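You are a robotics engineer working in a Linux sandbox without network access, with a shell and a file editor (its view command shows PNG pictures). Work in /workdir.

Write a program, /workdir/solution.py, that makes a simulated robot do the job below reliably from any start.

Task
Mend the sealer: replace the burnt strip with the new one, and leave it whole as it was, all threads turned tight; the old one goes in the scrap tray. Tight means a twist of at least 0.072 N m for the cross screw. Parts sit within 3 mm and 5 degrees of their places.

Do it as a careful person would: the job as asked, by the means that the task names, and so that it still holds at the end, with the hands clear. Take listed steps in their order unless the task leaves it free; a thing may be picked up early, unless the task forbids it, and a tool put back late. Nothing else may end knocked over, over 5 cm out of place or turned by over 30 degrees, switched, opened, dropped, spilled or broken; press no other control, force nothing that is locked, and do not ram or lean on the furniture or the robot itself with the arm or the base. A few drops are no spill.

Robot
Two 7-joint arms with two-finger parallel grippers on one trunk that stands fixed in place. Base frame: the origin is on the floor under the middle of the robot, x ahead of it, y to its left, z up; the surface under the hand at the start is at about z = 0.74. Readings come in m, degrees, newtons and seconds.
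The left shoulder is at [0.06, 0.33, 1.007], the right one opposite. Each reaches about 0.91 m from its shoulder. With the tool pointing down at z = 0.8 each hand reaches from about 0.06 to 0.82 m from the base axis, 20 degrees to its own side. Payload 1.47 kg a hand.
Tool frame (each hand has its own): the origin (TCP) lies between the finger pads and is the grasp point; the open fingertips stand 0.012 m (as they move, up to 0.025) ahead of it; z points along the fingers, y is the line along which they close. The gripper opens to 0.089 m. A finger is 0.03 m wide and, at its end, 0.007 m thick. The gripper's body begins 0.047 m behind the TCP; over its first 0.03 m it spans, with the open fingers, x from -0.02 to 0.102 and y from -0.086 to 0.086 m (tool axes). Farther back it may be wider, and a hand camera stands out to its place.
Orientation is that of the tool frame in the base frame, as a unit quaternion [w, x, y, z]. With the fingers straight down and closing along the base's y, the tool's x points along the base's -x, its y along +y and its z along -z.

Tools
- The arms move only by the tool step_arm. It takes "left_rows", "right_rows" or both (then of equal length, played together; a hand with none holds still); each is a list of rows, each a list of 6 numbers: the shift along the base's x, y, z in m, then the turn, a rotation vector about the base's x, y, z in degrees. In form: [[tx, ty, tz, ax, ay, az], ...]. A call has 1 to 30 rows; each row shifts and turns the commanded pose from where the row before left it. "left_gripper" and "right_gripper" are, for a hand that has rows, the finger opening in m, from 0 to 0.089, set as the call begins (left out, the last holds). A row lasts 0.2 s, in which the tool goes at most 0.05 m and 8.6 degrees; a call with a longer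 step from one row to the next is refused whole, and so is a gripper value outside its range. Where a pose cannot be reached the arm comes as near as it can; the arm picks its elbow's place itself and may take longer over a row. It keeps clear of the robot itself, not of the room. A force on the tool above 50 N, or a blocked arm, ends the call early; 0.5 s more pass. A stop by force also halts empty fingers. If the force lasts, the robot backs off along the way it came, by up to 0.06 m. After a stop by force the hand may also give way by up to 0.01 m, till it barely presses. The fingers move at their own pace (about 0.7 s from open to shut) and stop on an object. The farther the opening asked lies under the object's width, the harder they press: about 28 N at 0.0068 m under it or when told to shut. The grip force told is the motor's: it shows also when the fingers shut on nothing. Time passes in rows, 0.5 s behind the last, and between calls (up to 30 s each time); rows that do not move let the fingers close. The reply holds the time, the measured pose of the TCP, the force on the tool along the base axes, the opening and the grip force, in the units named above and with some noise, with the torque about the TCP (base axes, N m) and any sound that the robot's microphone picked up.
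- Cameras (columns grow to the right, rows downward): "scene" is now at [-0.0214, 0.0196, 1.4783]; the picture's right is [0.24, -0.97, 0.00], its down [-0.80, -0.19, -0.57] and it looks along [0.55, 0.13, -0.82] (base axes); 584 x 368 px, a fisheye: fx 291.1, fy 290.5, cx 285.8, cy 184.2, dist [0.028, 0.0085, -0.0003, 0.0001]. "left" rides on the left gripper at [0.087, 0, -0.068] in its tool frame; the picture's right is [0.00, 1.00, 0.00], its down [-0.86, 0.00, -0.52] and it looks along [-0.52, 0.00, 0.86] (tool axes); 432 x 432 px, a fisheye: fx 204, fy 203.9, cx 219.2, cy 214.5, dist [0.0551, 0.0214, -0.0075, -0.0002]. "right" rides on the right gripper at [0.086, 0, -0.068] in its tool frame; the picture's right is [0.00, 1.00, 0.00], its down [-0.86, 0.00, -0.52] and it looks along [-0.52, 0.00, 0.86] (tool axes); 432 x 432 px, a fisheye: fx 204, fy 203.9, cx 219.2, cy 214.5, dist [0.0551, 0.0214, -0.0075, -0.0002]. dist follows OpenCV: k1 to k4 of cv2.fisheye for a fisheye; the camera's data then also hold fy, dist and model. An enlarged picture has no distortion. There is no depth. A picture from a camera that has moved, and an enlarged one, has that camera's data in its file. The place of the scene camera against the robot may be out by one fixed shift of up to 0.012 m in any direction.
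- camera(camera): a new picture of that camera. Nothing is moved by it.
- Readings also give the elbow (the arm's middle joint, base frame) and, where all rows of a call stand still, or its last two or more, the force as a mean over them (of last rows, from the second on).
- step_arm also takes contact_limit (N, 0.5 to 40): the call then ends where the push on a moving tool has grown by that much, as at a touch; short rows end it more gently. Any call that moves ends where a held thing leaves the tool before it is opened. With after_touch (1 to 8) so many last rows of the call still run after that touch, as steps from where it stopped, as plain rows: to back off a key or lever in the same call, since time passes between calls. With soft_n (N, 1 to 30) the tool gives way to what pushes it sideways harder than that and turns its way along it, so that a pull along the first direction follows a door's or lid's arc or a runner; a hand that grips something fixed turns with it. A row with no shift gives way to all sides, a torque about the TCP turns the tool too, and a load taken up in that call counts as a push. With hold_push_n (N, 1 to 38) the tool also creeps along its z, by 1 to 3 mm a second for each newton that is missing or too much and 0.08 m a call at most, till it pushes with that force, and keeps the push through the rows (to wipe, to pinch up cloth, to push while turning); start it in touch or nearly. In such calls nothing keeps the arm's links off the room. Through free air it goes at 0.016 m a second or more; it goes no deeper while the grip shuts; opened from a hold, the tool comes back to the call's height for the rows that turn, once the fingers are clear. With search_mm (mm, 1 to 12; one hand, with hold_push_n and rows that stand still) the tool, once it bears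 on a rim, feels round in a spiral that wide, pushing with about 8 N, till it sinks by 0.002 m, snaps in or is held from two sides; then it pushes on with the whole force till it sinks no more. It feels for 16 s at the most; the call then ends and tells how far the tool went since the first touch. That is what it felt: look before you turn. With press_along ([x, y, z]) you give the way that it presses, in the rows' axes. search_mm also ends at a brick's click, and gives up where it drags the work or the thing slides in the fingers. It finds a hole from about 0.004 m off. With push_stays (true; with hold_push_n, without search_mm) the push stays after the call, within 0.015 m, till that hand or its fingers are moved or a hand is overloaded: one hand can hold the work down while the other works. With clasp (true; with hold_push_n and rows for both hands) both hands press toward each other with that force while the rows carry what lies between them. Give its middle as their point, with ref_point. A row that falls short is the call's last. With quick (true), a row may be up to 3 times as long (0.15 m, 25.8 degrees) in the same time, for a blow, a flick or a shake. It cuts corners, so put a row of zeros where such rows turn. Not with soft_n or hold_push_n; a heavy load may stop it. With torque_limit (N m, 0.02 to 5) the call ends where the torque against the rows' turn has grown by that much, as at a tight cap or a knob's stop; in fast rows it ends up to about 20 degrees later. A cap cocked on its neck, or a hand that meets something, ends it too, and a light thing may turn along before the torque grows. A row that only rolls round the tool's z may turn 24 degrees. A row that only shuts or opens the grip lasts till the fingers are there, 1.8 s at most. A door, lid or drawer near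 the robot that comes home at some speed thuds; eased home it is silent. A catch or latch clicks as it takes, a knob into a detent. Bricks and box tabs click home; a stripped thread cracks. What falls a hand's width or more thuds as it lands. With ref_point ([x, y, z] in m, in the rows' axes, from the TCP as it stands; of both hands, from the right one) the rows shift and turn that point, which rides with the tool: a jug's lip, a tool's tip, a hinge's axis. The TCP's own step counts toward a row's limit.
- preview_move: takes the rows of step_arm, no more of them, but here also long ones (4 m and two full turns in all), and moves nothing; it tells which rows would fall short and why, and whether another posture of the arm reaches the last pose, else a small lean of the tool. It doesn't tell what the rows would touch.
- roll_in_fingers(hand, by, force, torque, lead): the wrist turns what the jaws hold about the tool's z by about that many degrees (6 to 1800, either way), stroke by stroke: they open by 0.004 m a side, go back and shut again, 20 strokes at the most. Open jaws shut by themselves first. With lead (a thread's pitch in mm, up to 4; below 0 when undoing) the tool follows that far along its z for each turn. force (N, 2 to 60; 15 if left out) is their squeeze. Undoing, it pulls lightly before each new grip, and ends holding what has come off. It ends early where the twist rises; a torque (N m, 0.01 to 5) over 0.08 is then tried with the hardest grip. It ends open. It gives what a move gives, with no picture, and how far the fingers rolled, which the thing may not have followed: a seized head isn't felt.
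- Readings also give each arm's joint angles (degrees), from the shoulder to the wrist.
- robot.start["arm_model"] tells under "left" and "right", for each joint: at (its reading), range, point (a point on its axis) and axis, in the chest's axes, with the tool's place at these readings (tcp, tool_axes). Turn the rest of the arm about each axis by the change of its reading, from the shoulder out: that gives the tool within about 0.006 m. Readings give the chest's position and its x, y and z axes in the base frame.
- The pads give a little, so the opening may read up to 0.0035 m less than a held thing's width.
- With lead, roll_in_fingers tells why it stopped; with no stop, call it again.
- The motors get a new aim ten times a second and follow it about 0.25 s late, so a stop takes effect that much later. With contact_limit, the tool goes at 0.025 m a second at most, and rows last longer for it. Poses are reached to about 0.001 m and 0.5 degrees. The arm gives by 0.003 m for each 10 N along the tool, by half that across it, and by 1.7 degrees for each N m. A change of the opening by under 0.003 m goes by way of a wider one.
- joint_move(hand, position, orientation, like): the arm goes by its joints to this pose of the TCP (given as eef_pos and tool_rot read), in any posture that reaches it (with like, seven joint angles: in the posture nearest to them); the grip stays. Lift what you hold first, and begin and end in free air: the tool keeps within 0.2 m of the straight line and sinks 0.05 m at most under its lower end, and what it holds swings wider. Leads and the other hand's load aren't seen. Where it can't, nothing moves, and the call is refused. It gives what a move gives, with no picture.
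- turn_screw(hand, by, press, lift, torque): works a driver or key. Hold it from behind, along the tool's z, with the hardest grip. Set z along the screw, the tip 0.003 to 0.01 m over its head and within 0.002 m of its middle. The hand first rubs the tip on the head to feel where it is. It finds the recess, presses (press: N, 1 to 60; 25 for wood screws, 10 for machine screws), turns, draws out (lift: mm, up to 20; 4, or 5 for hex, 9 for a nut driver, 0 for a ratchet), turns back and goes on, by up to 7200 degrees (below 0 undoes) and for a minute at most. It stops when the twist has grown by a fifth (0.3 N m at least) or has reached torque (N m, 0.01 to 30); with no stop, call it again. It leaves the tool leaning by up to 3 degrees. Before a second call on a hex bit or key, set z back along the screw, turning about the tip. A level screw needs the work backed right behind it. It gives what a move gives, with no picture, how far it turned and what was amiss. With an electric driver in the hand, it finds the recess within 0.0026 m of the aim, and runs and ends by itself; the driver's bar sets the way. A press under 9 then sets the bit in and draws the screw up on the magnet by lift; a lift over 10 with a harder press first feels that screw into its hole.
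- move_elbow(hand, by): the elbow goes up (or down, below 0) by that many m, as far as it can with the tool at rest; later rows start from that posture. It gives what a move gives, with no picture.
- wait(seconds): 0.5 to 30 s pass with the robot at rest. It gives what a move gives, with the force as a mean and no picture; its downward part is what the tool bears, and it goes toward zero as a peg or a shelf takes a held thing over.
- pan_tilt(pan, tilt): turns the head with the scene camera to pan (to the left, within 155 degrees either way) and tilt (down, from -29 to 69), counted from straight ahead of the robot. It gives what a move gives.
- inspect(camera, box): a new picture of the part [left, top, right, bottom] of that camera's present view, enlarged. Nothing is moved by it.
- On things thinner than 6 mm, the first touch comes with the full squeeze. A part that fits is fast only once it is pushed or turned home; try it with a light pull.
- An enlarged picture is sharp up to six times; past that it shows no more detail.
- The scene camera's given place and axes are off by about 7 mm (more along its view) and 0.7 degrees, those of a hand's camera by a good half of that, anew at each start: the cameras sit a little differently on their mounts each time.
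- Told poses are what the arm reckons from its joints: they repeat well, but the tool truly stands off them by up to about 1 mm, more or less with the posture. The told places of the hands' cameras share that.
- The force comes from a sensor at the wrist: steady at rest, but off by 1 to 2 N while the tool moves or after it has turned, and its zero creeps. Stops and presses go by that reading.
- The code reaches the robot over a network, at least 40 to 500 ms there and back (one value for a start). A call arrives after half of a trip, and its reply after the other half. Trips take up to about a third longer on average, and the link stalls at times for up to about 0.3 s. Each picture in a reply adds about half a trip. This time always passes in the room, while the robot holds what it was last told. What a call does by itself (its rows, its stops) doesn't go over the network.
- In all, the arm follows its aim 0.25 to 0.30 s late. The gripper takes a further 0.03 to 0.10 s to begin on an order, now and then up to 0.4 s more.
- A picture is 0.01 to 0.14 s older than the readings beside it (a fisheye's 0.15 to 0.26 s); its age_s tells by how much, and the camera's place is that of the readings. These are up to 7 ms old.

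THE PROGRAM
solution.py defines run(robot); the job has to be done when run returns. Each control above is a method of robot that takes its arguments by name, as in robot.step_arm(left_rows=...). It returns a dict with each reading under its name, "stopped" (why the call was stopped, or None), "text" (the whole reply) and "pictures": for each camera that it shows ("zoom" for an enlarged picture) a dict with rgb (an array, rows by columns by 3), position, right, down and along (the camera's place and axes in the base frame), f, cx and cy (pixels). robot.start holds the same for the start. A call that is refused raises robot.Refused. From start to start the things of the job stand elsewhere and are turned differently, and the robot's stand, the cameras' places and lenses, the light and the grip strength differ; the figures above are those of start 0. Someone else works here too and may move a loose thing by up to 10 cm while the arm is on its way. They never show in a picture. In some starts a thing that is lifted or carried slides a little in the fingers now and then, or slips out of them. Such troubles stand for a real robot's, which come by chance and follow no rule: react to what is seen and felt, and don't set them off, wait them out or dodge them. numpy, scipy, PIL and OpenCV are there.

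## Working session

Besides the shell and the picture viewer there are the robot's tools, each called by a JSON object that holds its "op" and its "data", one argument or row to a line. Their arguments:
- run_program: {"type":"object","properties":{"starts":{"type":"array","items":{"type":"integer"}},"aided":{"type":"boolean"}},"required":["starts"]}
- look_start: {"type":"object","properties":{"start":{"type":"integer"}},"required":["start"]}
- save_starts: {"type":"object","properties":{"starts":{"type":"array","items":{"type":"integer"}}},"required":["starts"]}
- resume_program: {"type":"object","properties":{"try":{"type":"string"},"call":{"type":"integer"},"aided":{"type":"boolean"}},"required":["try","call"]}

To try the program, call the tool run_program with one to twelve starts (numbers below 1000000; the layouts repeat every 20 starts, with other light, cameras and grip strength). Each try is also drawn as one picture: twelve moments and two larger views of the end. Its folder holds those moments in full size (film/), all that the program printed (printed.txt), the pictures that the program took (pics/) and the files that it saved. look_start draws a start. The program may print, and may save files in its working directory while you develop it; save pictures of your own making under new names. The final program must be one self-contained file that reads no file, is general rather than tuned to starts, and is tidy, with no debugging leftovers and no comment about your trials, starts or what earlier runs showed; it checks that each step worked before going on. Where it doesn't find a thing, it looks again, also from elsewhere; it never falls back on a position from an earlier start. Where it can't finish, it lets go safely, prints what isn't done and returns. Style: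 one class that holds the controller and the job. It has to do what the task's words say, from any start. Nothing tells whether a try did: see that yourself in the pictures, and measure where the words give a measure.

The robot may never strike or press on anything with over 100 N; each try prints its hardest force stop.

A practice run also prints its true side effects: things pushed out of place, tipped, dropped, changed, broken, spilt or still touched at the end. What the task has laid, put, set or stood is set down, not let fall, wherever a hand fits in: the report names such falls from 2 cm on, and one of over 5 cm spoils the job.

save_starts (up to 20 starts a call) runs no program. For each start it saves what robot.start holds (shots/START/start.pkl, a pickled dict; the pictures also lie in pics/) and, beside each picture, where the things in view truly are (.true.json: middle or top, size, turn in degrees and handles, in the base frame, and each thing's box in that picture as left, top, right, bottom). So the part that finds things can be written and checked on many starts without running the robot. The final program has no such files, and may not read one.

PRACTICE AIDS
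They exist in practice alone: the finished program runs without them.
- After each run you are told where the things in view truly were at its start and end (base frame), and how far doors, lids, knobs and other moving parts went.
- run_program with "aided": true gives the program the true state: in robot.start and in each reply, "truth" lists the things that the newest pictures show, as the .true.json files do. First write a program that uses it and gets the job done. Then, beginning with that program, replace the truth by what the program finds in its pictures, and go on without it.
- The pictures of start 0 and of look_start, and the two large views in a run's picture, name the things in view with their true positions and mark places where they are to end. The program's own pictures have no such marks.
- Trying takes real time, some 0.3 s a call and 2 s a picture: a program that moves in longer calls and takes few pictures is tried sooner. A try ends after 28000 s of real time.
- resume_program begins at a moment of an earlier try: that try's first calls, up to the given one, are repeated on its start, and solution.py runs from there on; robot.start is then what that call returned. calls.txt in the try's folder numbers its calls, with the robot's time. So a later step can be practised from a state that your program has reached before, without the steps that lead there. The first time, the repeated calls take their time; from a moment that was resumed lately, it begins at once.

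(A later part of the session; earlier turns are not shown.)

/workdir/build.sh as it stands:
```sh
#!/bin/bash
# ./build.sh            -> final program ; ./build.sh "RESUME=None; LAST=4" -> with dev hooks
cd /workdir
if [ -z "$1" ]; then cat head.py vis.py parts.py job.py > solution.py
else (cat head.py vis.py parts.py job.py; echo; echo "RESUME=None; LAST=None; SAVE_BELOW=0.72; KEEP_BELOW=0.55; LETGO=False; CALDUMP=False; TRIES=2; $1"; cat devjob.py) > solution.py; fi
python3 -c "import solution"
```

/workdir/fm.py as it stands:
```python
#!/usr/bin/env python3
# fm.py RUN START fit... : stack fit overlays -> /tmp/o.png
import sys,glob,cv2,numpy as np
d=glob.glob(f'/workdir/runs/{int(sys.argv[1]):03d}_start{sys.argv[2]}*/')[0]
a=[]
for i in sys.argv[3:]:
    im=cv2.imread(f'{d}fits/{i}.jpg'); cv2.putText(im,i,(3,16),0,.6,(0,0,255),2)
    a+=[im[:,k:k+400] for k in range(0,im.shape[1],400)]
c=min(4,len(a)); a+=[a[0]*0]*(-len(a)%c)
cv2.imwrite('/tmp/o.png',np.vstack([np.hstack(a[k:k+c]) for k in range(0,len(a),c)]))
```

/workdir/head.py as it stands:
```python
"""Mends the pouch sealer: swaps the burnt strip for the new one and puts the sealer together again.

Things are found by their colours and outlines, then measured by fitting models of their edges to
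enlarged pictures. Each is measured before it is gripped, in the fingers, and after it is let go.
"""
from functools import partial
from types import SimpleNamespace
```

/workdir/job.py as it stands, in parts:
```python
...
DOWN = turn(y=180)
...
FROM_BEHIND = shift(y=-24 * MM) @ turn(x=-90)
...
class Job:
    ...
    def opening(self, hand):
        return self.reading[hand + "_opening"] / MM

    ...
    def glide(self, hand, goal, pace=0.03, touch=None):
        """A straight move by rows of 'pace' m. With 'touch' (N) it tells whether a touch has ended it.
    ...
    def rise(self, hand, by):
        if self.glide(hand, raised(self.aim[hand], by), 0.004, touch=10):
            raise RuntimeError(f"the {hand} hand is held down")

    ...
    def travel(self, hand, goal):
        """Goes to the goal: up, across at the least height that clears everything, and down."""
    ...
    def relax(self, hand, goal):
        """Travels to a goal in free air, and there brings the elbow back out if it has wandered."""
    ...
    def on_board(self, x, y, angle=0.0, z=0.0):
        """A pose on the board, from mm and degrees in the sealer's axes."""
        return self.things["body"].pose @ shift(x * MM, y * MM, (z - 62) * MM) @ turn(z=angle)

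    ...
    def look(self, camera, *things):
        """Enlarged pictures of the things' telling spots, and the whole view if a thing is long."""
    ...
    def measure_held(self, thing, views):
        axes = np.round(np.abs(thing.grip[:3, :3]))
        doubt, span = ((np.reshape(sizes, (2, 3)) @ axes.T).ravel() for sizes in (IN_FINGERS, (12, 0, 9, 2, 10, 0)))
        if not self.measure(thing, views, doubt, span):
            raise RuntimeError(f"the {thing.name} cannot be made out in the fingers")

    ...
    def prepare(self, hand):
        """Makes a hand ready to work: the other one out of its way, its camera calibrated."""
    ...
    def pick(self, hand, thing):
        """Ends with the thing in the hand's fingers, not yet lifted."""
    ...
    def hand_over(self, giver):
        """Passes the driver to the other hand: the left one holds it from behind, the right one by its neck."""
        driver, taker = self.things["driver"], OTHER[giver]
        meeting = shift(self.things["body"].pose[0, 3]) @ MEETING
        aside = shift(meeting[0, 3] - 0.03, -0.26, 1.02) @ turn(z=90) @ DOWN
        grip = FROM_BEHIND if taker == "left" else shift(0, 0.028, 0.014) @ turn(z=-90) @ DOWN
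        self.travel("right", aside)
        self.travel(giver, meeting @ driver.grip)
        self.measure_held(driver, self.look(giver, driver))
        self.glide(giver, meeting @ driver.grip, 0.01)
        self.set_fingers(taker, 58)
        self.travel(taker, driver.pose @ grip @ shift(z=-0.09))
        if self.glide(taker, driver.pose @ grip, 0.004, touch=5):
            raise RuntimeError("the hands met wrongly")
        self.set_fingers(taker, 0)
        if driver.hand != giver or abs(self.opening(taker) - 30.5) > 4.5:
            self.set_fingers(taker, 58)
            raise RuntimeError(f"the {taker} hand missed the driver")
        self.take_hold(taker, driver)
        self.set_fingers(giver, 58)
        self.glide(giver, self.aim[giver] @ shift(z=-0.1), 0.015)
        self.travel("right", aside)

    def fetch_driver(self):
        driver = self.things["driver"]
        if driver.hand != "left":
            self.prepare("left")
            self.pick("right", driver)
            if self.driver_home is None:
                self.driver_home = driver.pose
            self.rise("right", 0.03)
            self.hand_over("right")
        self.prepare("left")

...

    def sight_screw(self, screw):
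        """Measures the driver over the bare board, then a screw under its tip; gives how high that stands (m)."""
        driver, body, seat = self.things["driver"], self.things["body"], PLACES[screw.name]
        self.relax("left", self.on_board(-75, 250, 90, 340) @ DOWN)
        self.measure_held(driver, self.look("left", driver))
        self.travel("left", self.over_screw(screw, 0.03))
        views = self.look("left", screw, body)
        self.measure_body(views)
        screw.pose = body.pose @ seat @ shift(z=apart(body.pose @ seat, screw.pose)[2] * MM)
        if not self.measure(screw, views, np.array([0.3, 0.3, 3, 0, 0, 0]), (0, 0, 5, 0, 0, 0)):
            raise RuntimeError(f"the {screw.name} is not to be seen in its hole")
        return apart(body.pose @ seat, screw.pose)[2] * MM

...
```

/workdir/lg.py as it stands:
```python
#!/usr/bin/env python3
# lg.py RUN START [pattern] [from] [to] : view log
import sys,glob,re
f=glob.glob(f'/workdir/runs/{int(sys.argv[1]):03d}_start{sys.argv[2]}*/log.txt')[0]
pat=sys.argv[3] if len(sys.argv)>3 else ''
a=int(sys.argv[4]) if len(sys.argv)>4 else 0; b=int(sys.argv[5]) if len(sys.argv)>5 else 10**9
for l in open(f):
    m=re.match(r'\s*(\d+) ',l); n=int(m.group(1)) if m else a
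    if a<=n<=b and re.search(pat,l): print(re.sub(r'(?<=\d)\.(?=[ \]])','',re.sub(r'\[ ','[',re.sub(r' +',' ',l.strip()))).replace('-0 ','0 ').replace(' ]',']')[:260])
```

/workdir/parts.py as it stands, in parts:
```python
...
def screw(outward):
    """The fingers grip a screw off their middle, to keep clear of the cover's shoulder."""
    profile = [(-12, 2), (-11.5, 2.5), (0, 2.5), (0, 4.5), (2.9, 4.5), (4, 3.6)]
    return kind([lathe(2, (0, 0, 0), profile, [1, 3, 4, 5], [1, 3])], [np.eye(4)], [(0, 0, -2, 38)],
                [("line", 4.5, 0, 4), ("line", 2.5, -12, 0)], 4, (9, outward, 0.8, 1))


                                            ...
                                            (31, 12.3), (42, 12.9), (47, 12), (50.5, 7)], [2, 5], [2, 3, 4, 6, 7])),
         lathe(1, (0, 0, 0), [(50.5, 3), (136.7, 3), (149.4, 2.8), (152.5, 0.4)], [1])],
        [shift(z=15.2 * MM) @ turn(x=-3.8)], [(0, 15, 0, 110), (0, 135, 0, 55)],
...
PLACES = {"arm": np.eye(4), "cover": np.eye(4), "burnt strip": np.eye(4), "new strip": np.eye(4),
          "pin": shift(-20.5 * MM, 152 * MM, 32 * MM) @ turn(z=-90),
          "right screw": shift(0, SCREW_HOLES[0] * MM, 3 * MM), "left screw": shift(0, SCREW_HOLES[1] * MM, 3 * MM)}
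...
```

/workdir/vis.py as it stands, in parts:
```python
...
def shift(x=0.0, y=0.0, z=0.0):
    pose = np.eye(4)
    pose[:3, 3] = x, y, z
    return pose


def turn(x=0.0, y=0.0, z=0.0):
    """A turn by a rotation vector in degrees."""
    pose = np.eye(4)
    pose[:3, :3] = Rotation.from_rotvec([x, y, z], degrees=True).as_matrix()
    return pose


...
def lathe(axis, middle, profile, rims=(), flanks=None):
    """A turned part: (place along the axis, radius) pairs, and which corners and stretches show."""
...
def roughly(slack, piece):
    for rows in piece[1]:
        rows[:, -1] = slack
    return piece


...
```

```bash
cd /workdir && ./lg.py 27 0 'fit|turn|joint|TROU|TOUCH' 257 1000 | cut -c1-330 | head -70; ./fm.py 27 0 57 60 62 75 77
```

```text
264 356 fit56 driver 0.79 moved [2.46 1.26 0.47 0 0 0.07] at [-141.13 -349.2 -47.36 -3.8 -0.16 -0.51]
268 361 fit57 driver 0.63 moved [-0.38 -0.01 0.25 0 0 0.04] at [-141.51 -349.2 -47.11 -3.8 -0.16 -0.47]
273 369 fit58 driver 0.57 moved [0.1 0.09 0.58 0 0 0.02] at [-141.42 -349.07 -46.53 -3.8 -0.16 -0.45]
283 388 fit59 driver H 0.85 moved [-0.16 -0.79 -0.29 0.2 0.01 0.21] at [1.06 -49.86 224.86 -0.05 68.26 -166.49]
300 424 fit60 driver H 0.84 moved [-0.19 0.07 -0.02 -0.96 0.02 0.05] at [-76.48 252.77 254.28 -69.83 69.5 -69.57]
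306 430 fit61 body 0.86 moved [-1.23 -0.09 -0.49 0 0 -0.16] at [401.27 30.26 814.11 0 0 -0.02]
306 430 fit62 right screw 0.76 moved [0.02 -0.03 0.44 0 0 0] at [0.02 -118.03 3.44 0 0 0]
309 498 turn_ l 0 [401.6 -85.8 998.8] [0.5 0.7 -110.4] F [0.1, 0.1, -1.0] w 29.3 [176, -26, -112, 95, -25, 76, 137] turned: -483.0
309 498 turn {'stopped': None, 'time_s': 498.0, 'turned': -483.0}
313 510 joint l 0 [326.4 279.8 1091.8] [0 -0.1 89.8] F [0.0, 0.0, -0.9] w 29.3 [64, -51, -30, 129, -23, 97, -50]
316 510 fit63 driver H 0.87 moved [-1.98 2.43 0.25 0.31 0.02 0.42] at [-75.74 253.75 252.86 -69.04 69.81 -69.22]
322 517 fit64 body 0.92 moved [-0.05 0.01 -0.27 0 0 -0.04] at [401.22 30.27 813.84 0 0 -0.06]
322 517 fit65 right screw 0.81 moved [0.03 0.01 0.66 0 0 0] at [0.03 -117.99 4.1 0 0 0]
325 576 turn_ l 0 [400 -85 1000.4] [1.4 1 -94.3] F [-0.3, 0.0, -0.9] w 29.3 [70, 14, -22, 95, 4, 73, 134] turned: -524.0
325 576 turn {'stopped': None, 'time_s': 575.7, 'turned': -524.0}
331 586 fit66 driver H 0.87 moved [0.46 -3.03 0.07 0.08 0.02 1.64] at [-74.87 252.34 256.38 -67.96 70.27 -67.85]
337 593 fit67 body 0.92 moved [0.13 0.29 -0.22 0 0 -0.01] at [401.34 30.56 813.63 0 0 -0.07]
337 593 fit68 right screw 0.82 moved [-0.01 -0.07 2.04 0 0 0] at [-0.01 -118.07 6.14 0 0 0]
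340 663 turn_ l 0 [401.5 -88.3 996.8] [1.6 1.5 -86.3] F [-0.1, 0.0, -0.9] w 29.3 [103, 26, -64, 94, 22, 77, 129] turned: -41.0
340 663 turn {'stopped': None, 'time_s': 662.6, 'turned': -41.0}
344 675 joint l 0 [326.6 280.1 1091.1] [0.1 -0.1 89.7] F [0.2, -0.1, -0.9] w 29.3 [64, -51, -30, 129, -24, 97, -50]
347 675 fit69 driver H 0.84 moved [-0.78 -2.09 0.05 0 0.02 -1.15] at [-75.61 254.23 257.51 -68.63 70.15 -68.81]
353 681 fit70 body 0.85 moved [-0.13 -0.09 -0.24 0 0 -0.01] at [401.22 30.47 813.38 0 0 -0.09]
353 681 fit71 right screw 0.86 moved [0.01 -0.05 0.41 0 0 0] at [0.01 -118.05 6.55 0 0 0]
356 738 turn_ l 0 [399.5 -85.6 993.1] [1.4 1.4 -90.6] F [0.0, -0.1, -0.9] w 29.3 [69, 14, -20, 96, 4, 72, 138] turned: -453.0
356 738 turn {'stopped': None, 'time_s': 738.5, 'turned': -453.0}
362 749 fit72 driver H 0.90 moved [1.54 -5.41 -0.02 -0.16 0.01 1.33] at [-75.03 253.14 263.32 -67.79 70.72 -67.47]
368 756 fit73 body 0.90 moved [0.17 -0.2 -0.03 0 0 0.01] at [401.39 30.27 813.35 0 0 -0.08]
368 756 fit74 right screw 0.90 moved [0.01 -0.05 1.56 0 0 0] at [0.01 -118.05 8.11 0 0 0]
371 813 turn_ l 0 [400.3 -86.6 994] [2 2.5 -80.8] F [0.1, 0.4, -1.0] w 29.3 [91, 20, -48, 94, 13, 76, 141] turned: -463.0 | stopped: it comes no further out
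371 813 turn {'stopped': 'it comes no further out', 'time_s': 812.8, 'turned': -463.0}
375 825 joint l 0 [327.8 279.9 1091.2] [0.1 0 90.2] F [0.0, 0.2, -0.7] w 29.3 [70, -54, -33, 129, -27, 99, -45]
378 825 fit75 driver H 0.92 moved [1.11 -1.52 -0.03 0 0 0.91] at [-74.78 251.14 264.85 -67.32 71.04 -66.86]
384 833 fit76 body 0.92 moved [-0.02 -0.01 0.03 0 0 -0.02] at [401.36 30.26 813.38 0 0 -0.1]
384 833 fit77 right screw 0.89 moved [0.02 -0.07 0.49 0 0 0] at [0.02 -118.07 8.6 0 0 0]
```

View /tmp/o.png

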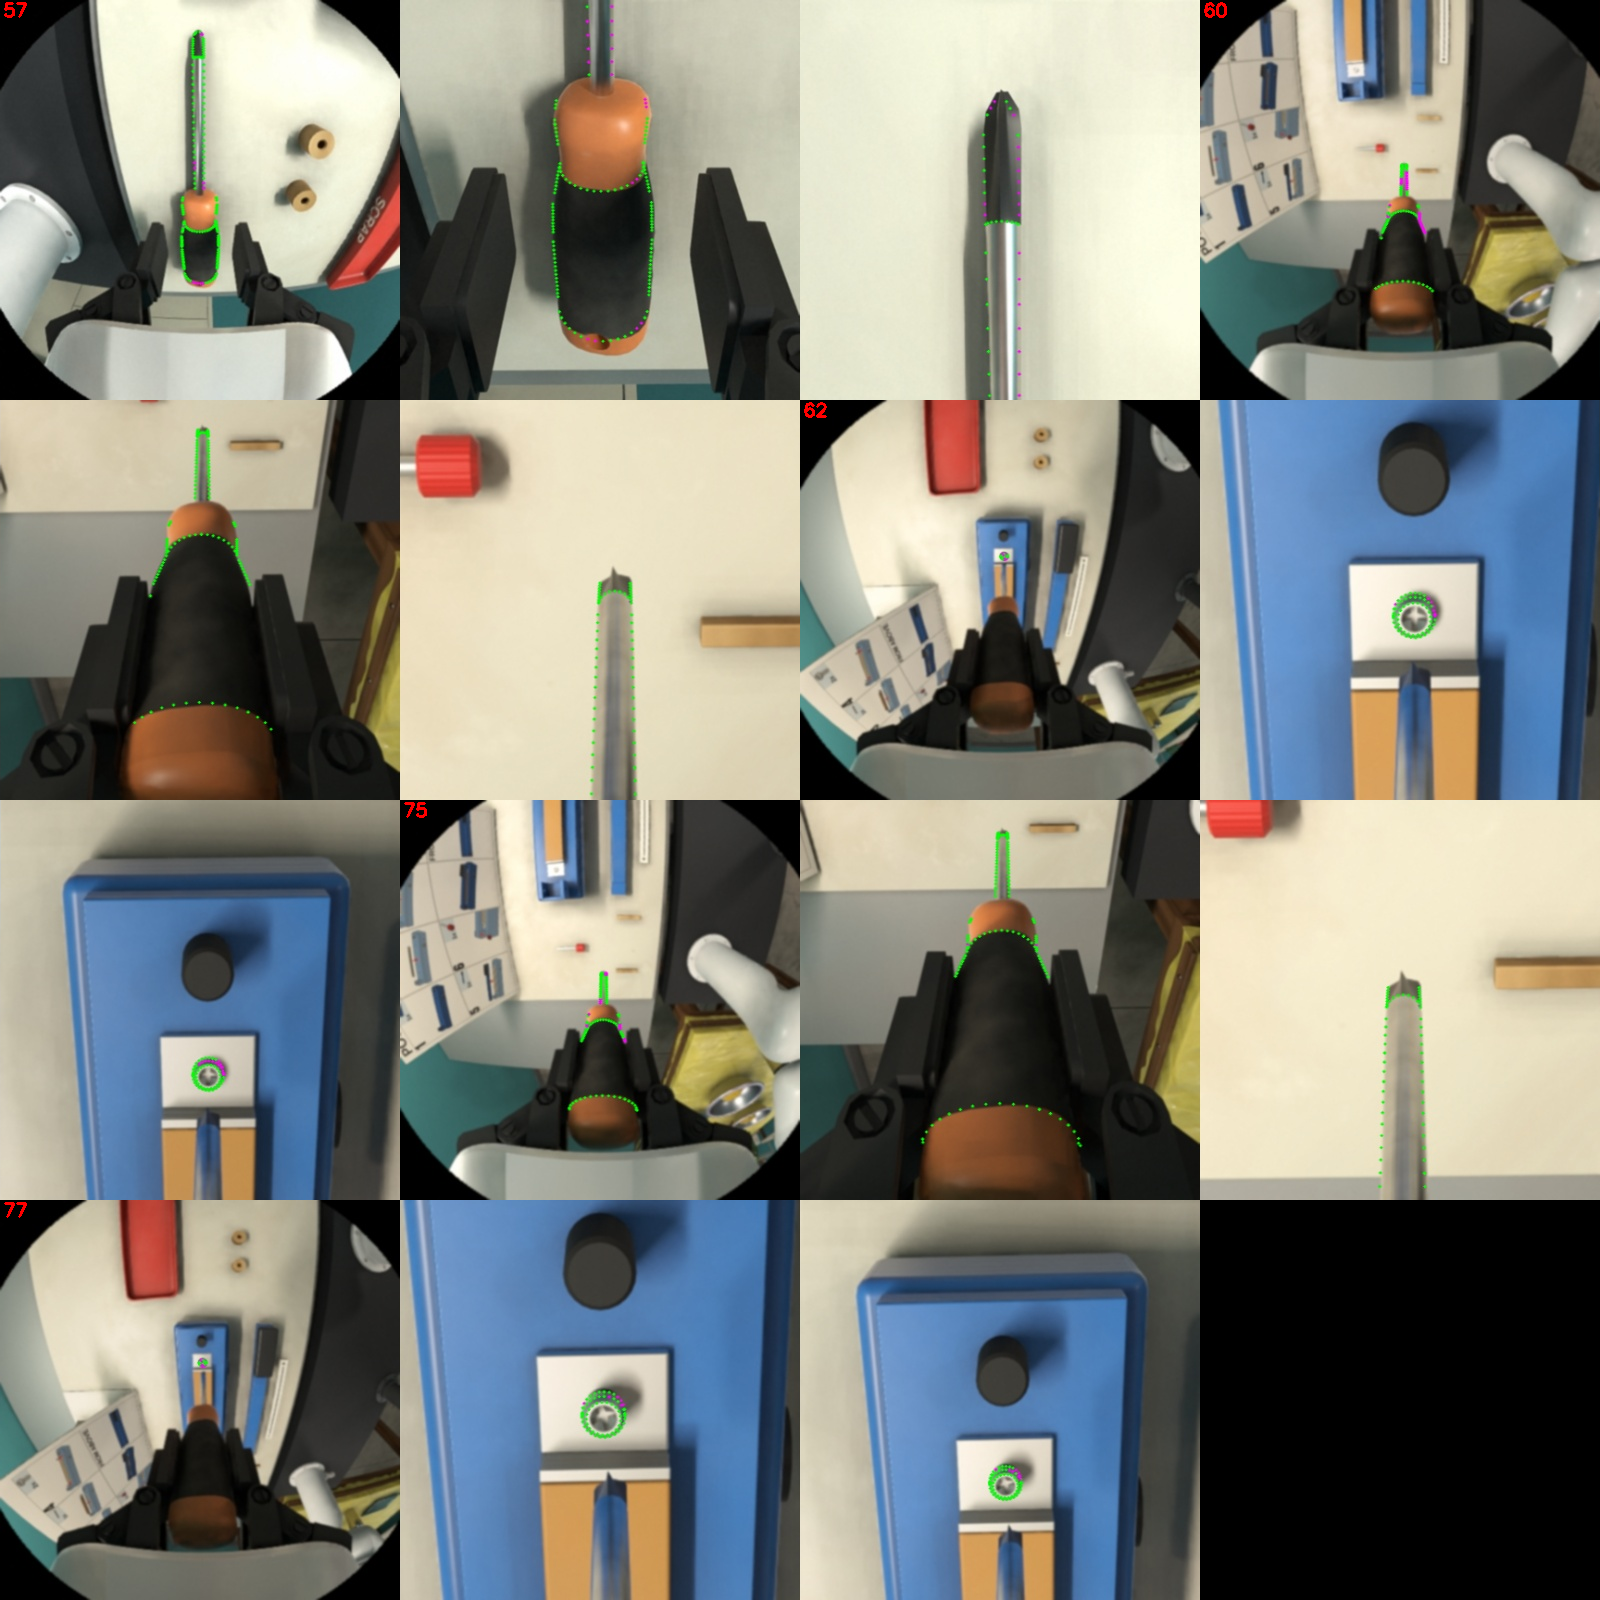

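```bash
cd /workdir && python3 - <<'EOF'
j=open('job.py').read()
j=j.replace('''        grip = FROM_BEHIND if taker == "left" else shift(0, 0.028, 0.014) @ turn(z=-90) @ DOWN
        self.travel("right", aside)
        self.travel(giver, meeting @ driver.grip)
        self.measure_held(driver, self.look(giver, driver))
        self.glide(giver, meeting @ driver.grip, 0.01)
''','''        self.travel("right", aside)
        if giver == "left":
            self.sight_driver()
            grip = shift(0, max(0.028, driver.grip[1, 3] + 0.044), 0.016) @ turn(z=-90) @ DOWN
        else:
            self.measure_held(driver, self.look("right", driver))
            grip = FROM_BEHIND
        self.travel(giver, meeting @ driver.grip)
''')
j=j.replace("abs(self.opening(taker) - 30.5) > 4.5","not 22 < self.opening(taker) < 35")
j=j.replace('''    def sight_screw(self, screw):
        """Measures the driver over the bare board, then a screw under its tip; gives how high that stands (m)."""
        driver, body, seat = self.things["driver"], self.things["body"], PLACES[screw.name]
        self.relax("left", self.on_board(-75, 250, 90, 340) @ DOWN)
        self.measure_held(driver, self.look("left", driver))
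''','''    def sight_driver(self):
        """Measures the driver in the left hand against the bare board; gives its lean in the fingers (degrees)."""
        driver = self.things["driver"]
        self.relax("left", self.on_board(-75, 250, 90, 340) @ DOWN)
        self.measure_held(driver, self.look("left", driver))
        return np.degrees(np.arccos(min(driver.grip[1, 2], 1)))

    def sight_screw(self, screw):
        """Holds the driver over a screw and measures that; gives how high it stands (m)."""
        body, seat = self.things["body"], PLACES[screw.name]
        if self.sight_driver() > 4:
            self.hand_over("left")
            self.fetch_driver()
            self.sight_driver()
''')
j=j.replace('''            if self.driver_home is None:
                self.driver_home = driver.pose
            self.rise("right", 0.03)
''','''            if self.driver_home is None:
                self.driver_home = driver.pose
            self.rise("right", 0.02)
''')
j=j.replace('''        if driver.hand != "left":
            self.prepare("left")
            self.pick("right", driver)''','''        if driver.hand != "left":
            self.pick("right", driver)''')
open('job.py','w').write(j)
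p=open('parts.py').read()
p=p.replace("         lathe(1, (0, 0, 0), [(50.5, 3), (136.7, 3), (149.4, 2.8), (152.5, 0.4)], [1])],","         roughly(0.22, lathe(1, (0, 0, 0), [(50.5, 3), (136.7, 3), (149.4, 2.9), (153, 0.4)], [1]))],")
open('parts.py','w').write(p)
EOF
./build.sh "SAVE_BELOW=0.8; TRIES=2; RESUME='/workdir/runs/027_start0/state5.pkl'"; ./lg.py 27 0 STEP
```

```text
235 310 STEP 4 undo the right screw real 0
384 833 STEP 5 undo the left screw real 506
```

```bash
cd /workdir && cat build.sh && wc -l head.py vis.py parts.py job.py devjob.py solution.py && tail -5 solution.py
```

```text
#!/bin/bash
# ./build.sh            -> final program ; ./build.sh "RESUME=None; LAST=4" -> with dev hooks
cd /workdir
if [ -z "$1" ]; then cat head.py vis.py parts.py job.py > solution.py
else (cat head.py vis.py parts.py job.py; echo; echo "RESUME=None; LAST=None; SAVE_BELOW=0.72; KEEP_BELOW=0.55; LETGO=False; CALDUMP=False; TRIES=2; $1"; cat devjob.py) > solution.py; fi
python3 -c "import solution"
     8 head.py
   431 vis.py
   124 parts.py
   741 job.py
    74 devjob.py
  1380 solution.py
  2758 total
    j = DevJob(robot)
    try: j.run()
    except Exception: j.log(traceback.format_exc()); raise
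    if LAST and LAST < len(j.titles): j.attempt(j.titles[LAST], lambda: None)
    j.log('END', f'real {time.time() - j.t0:.0f}')
```

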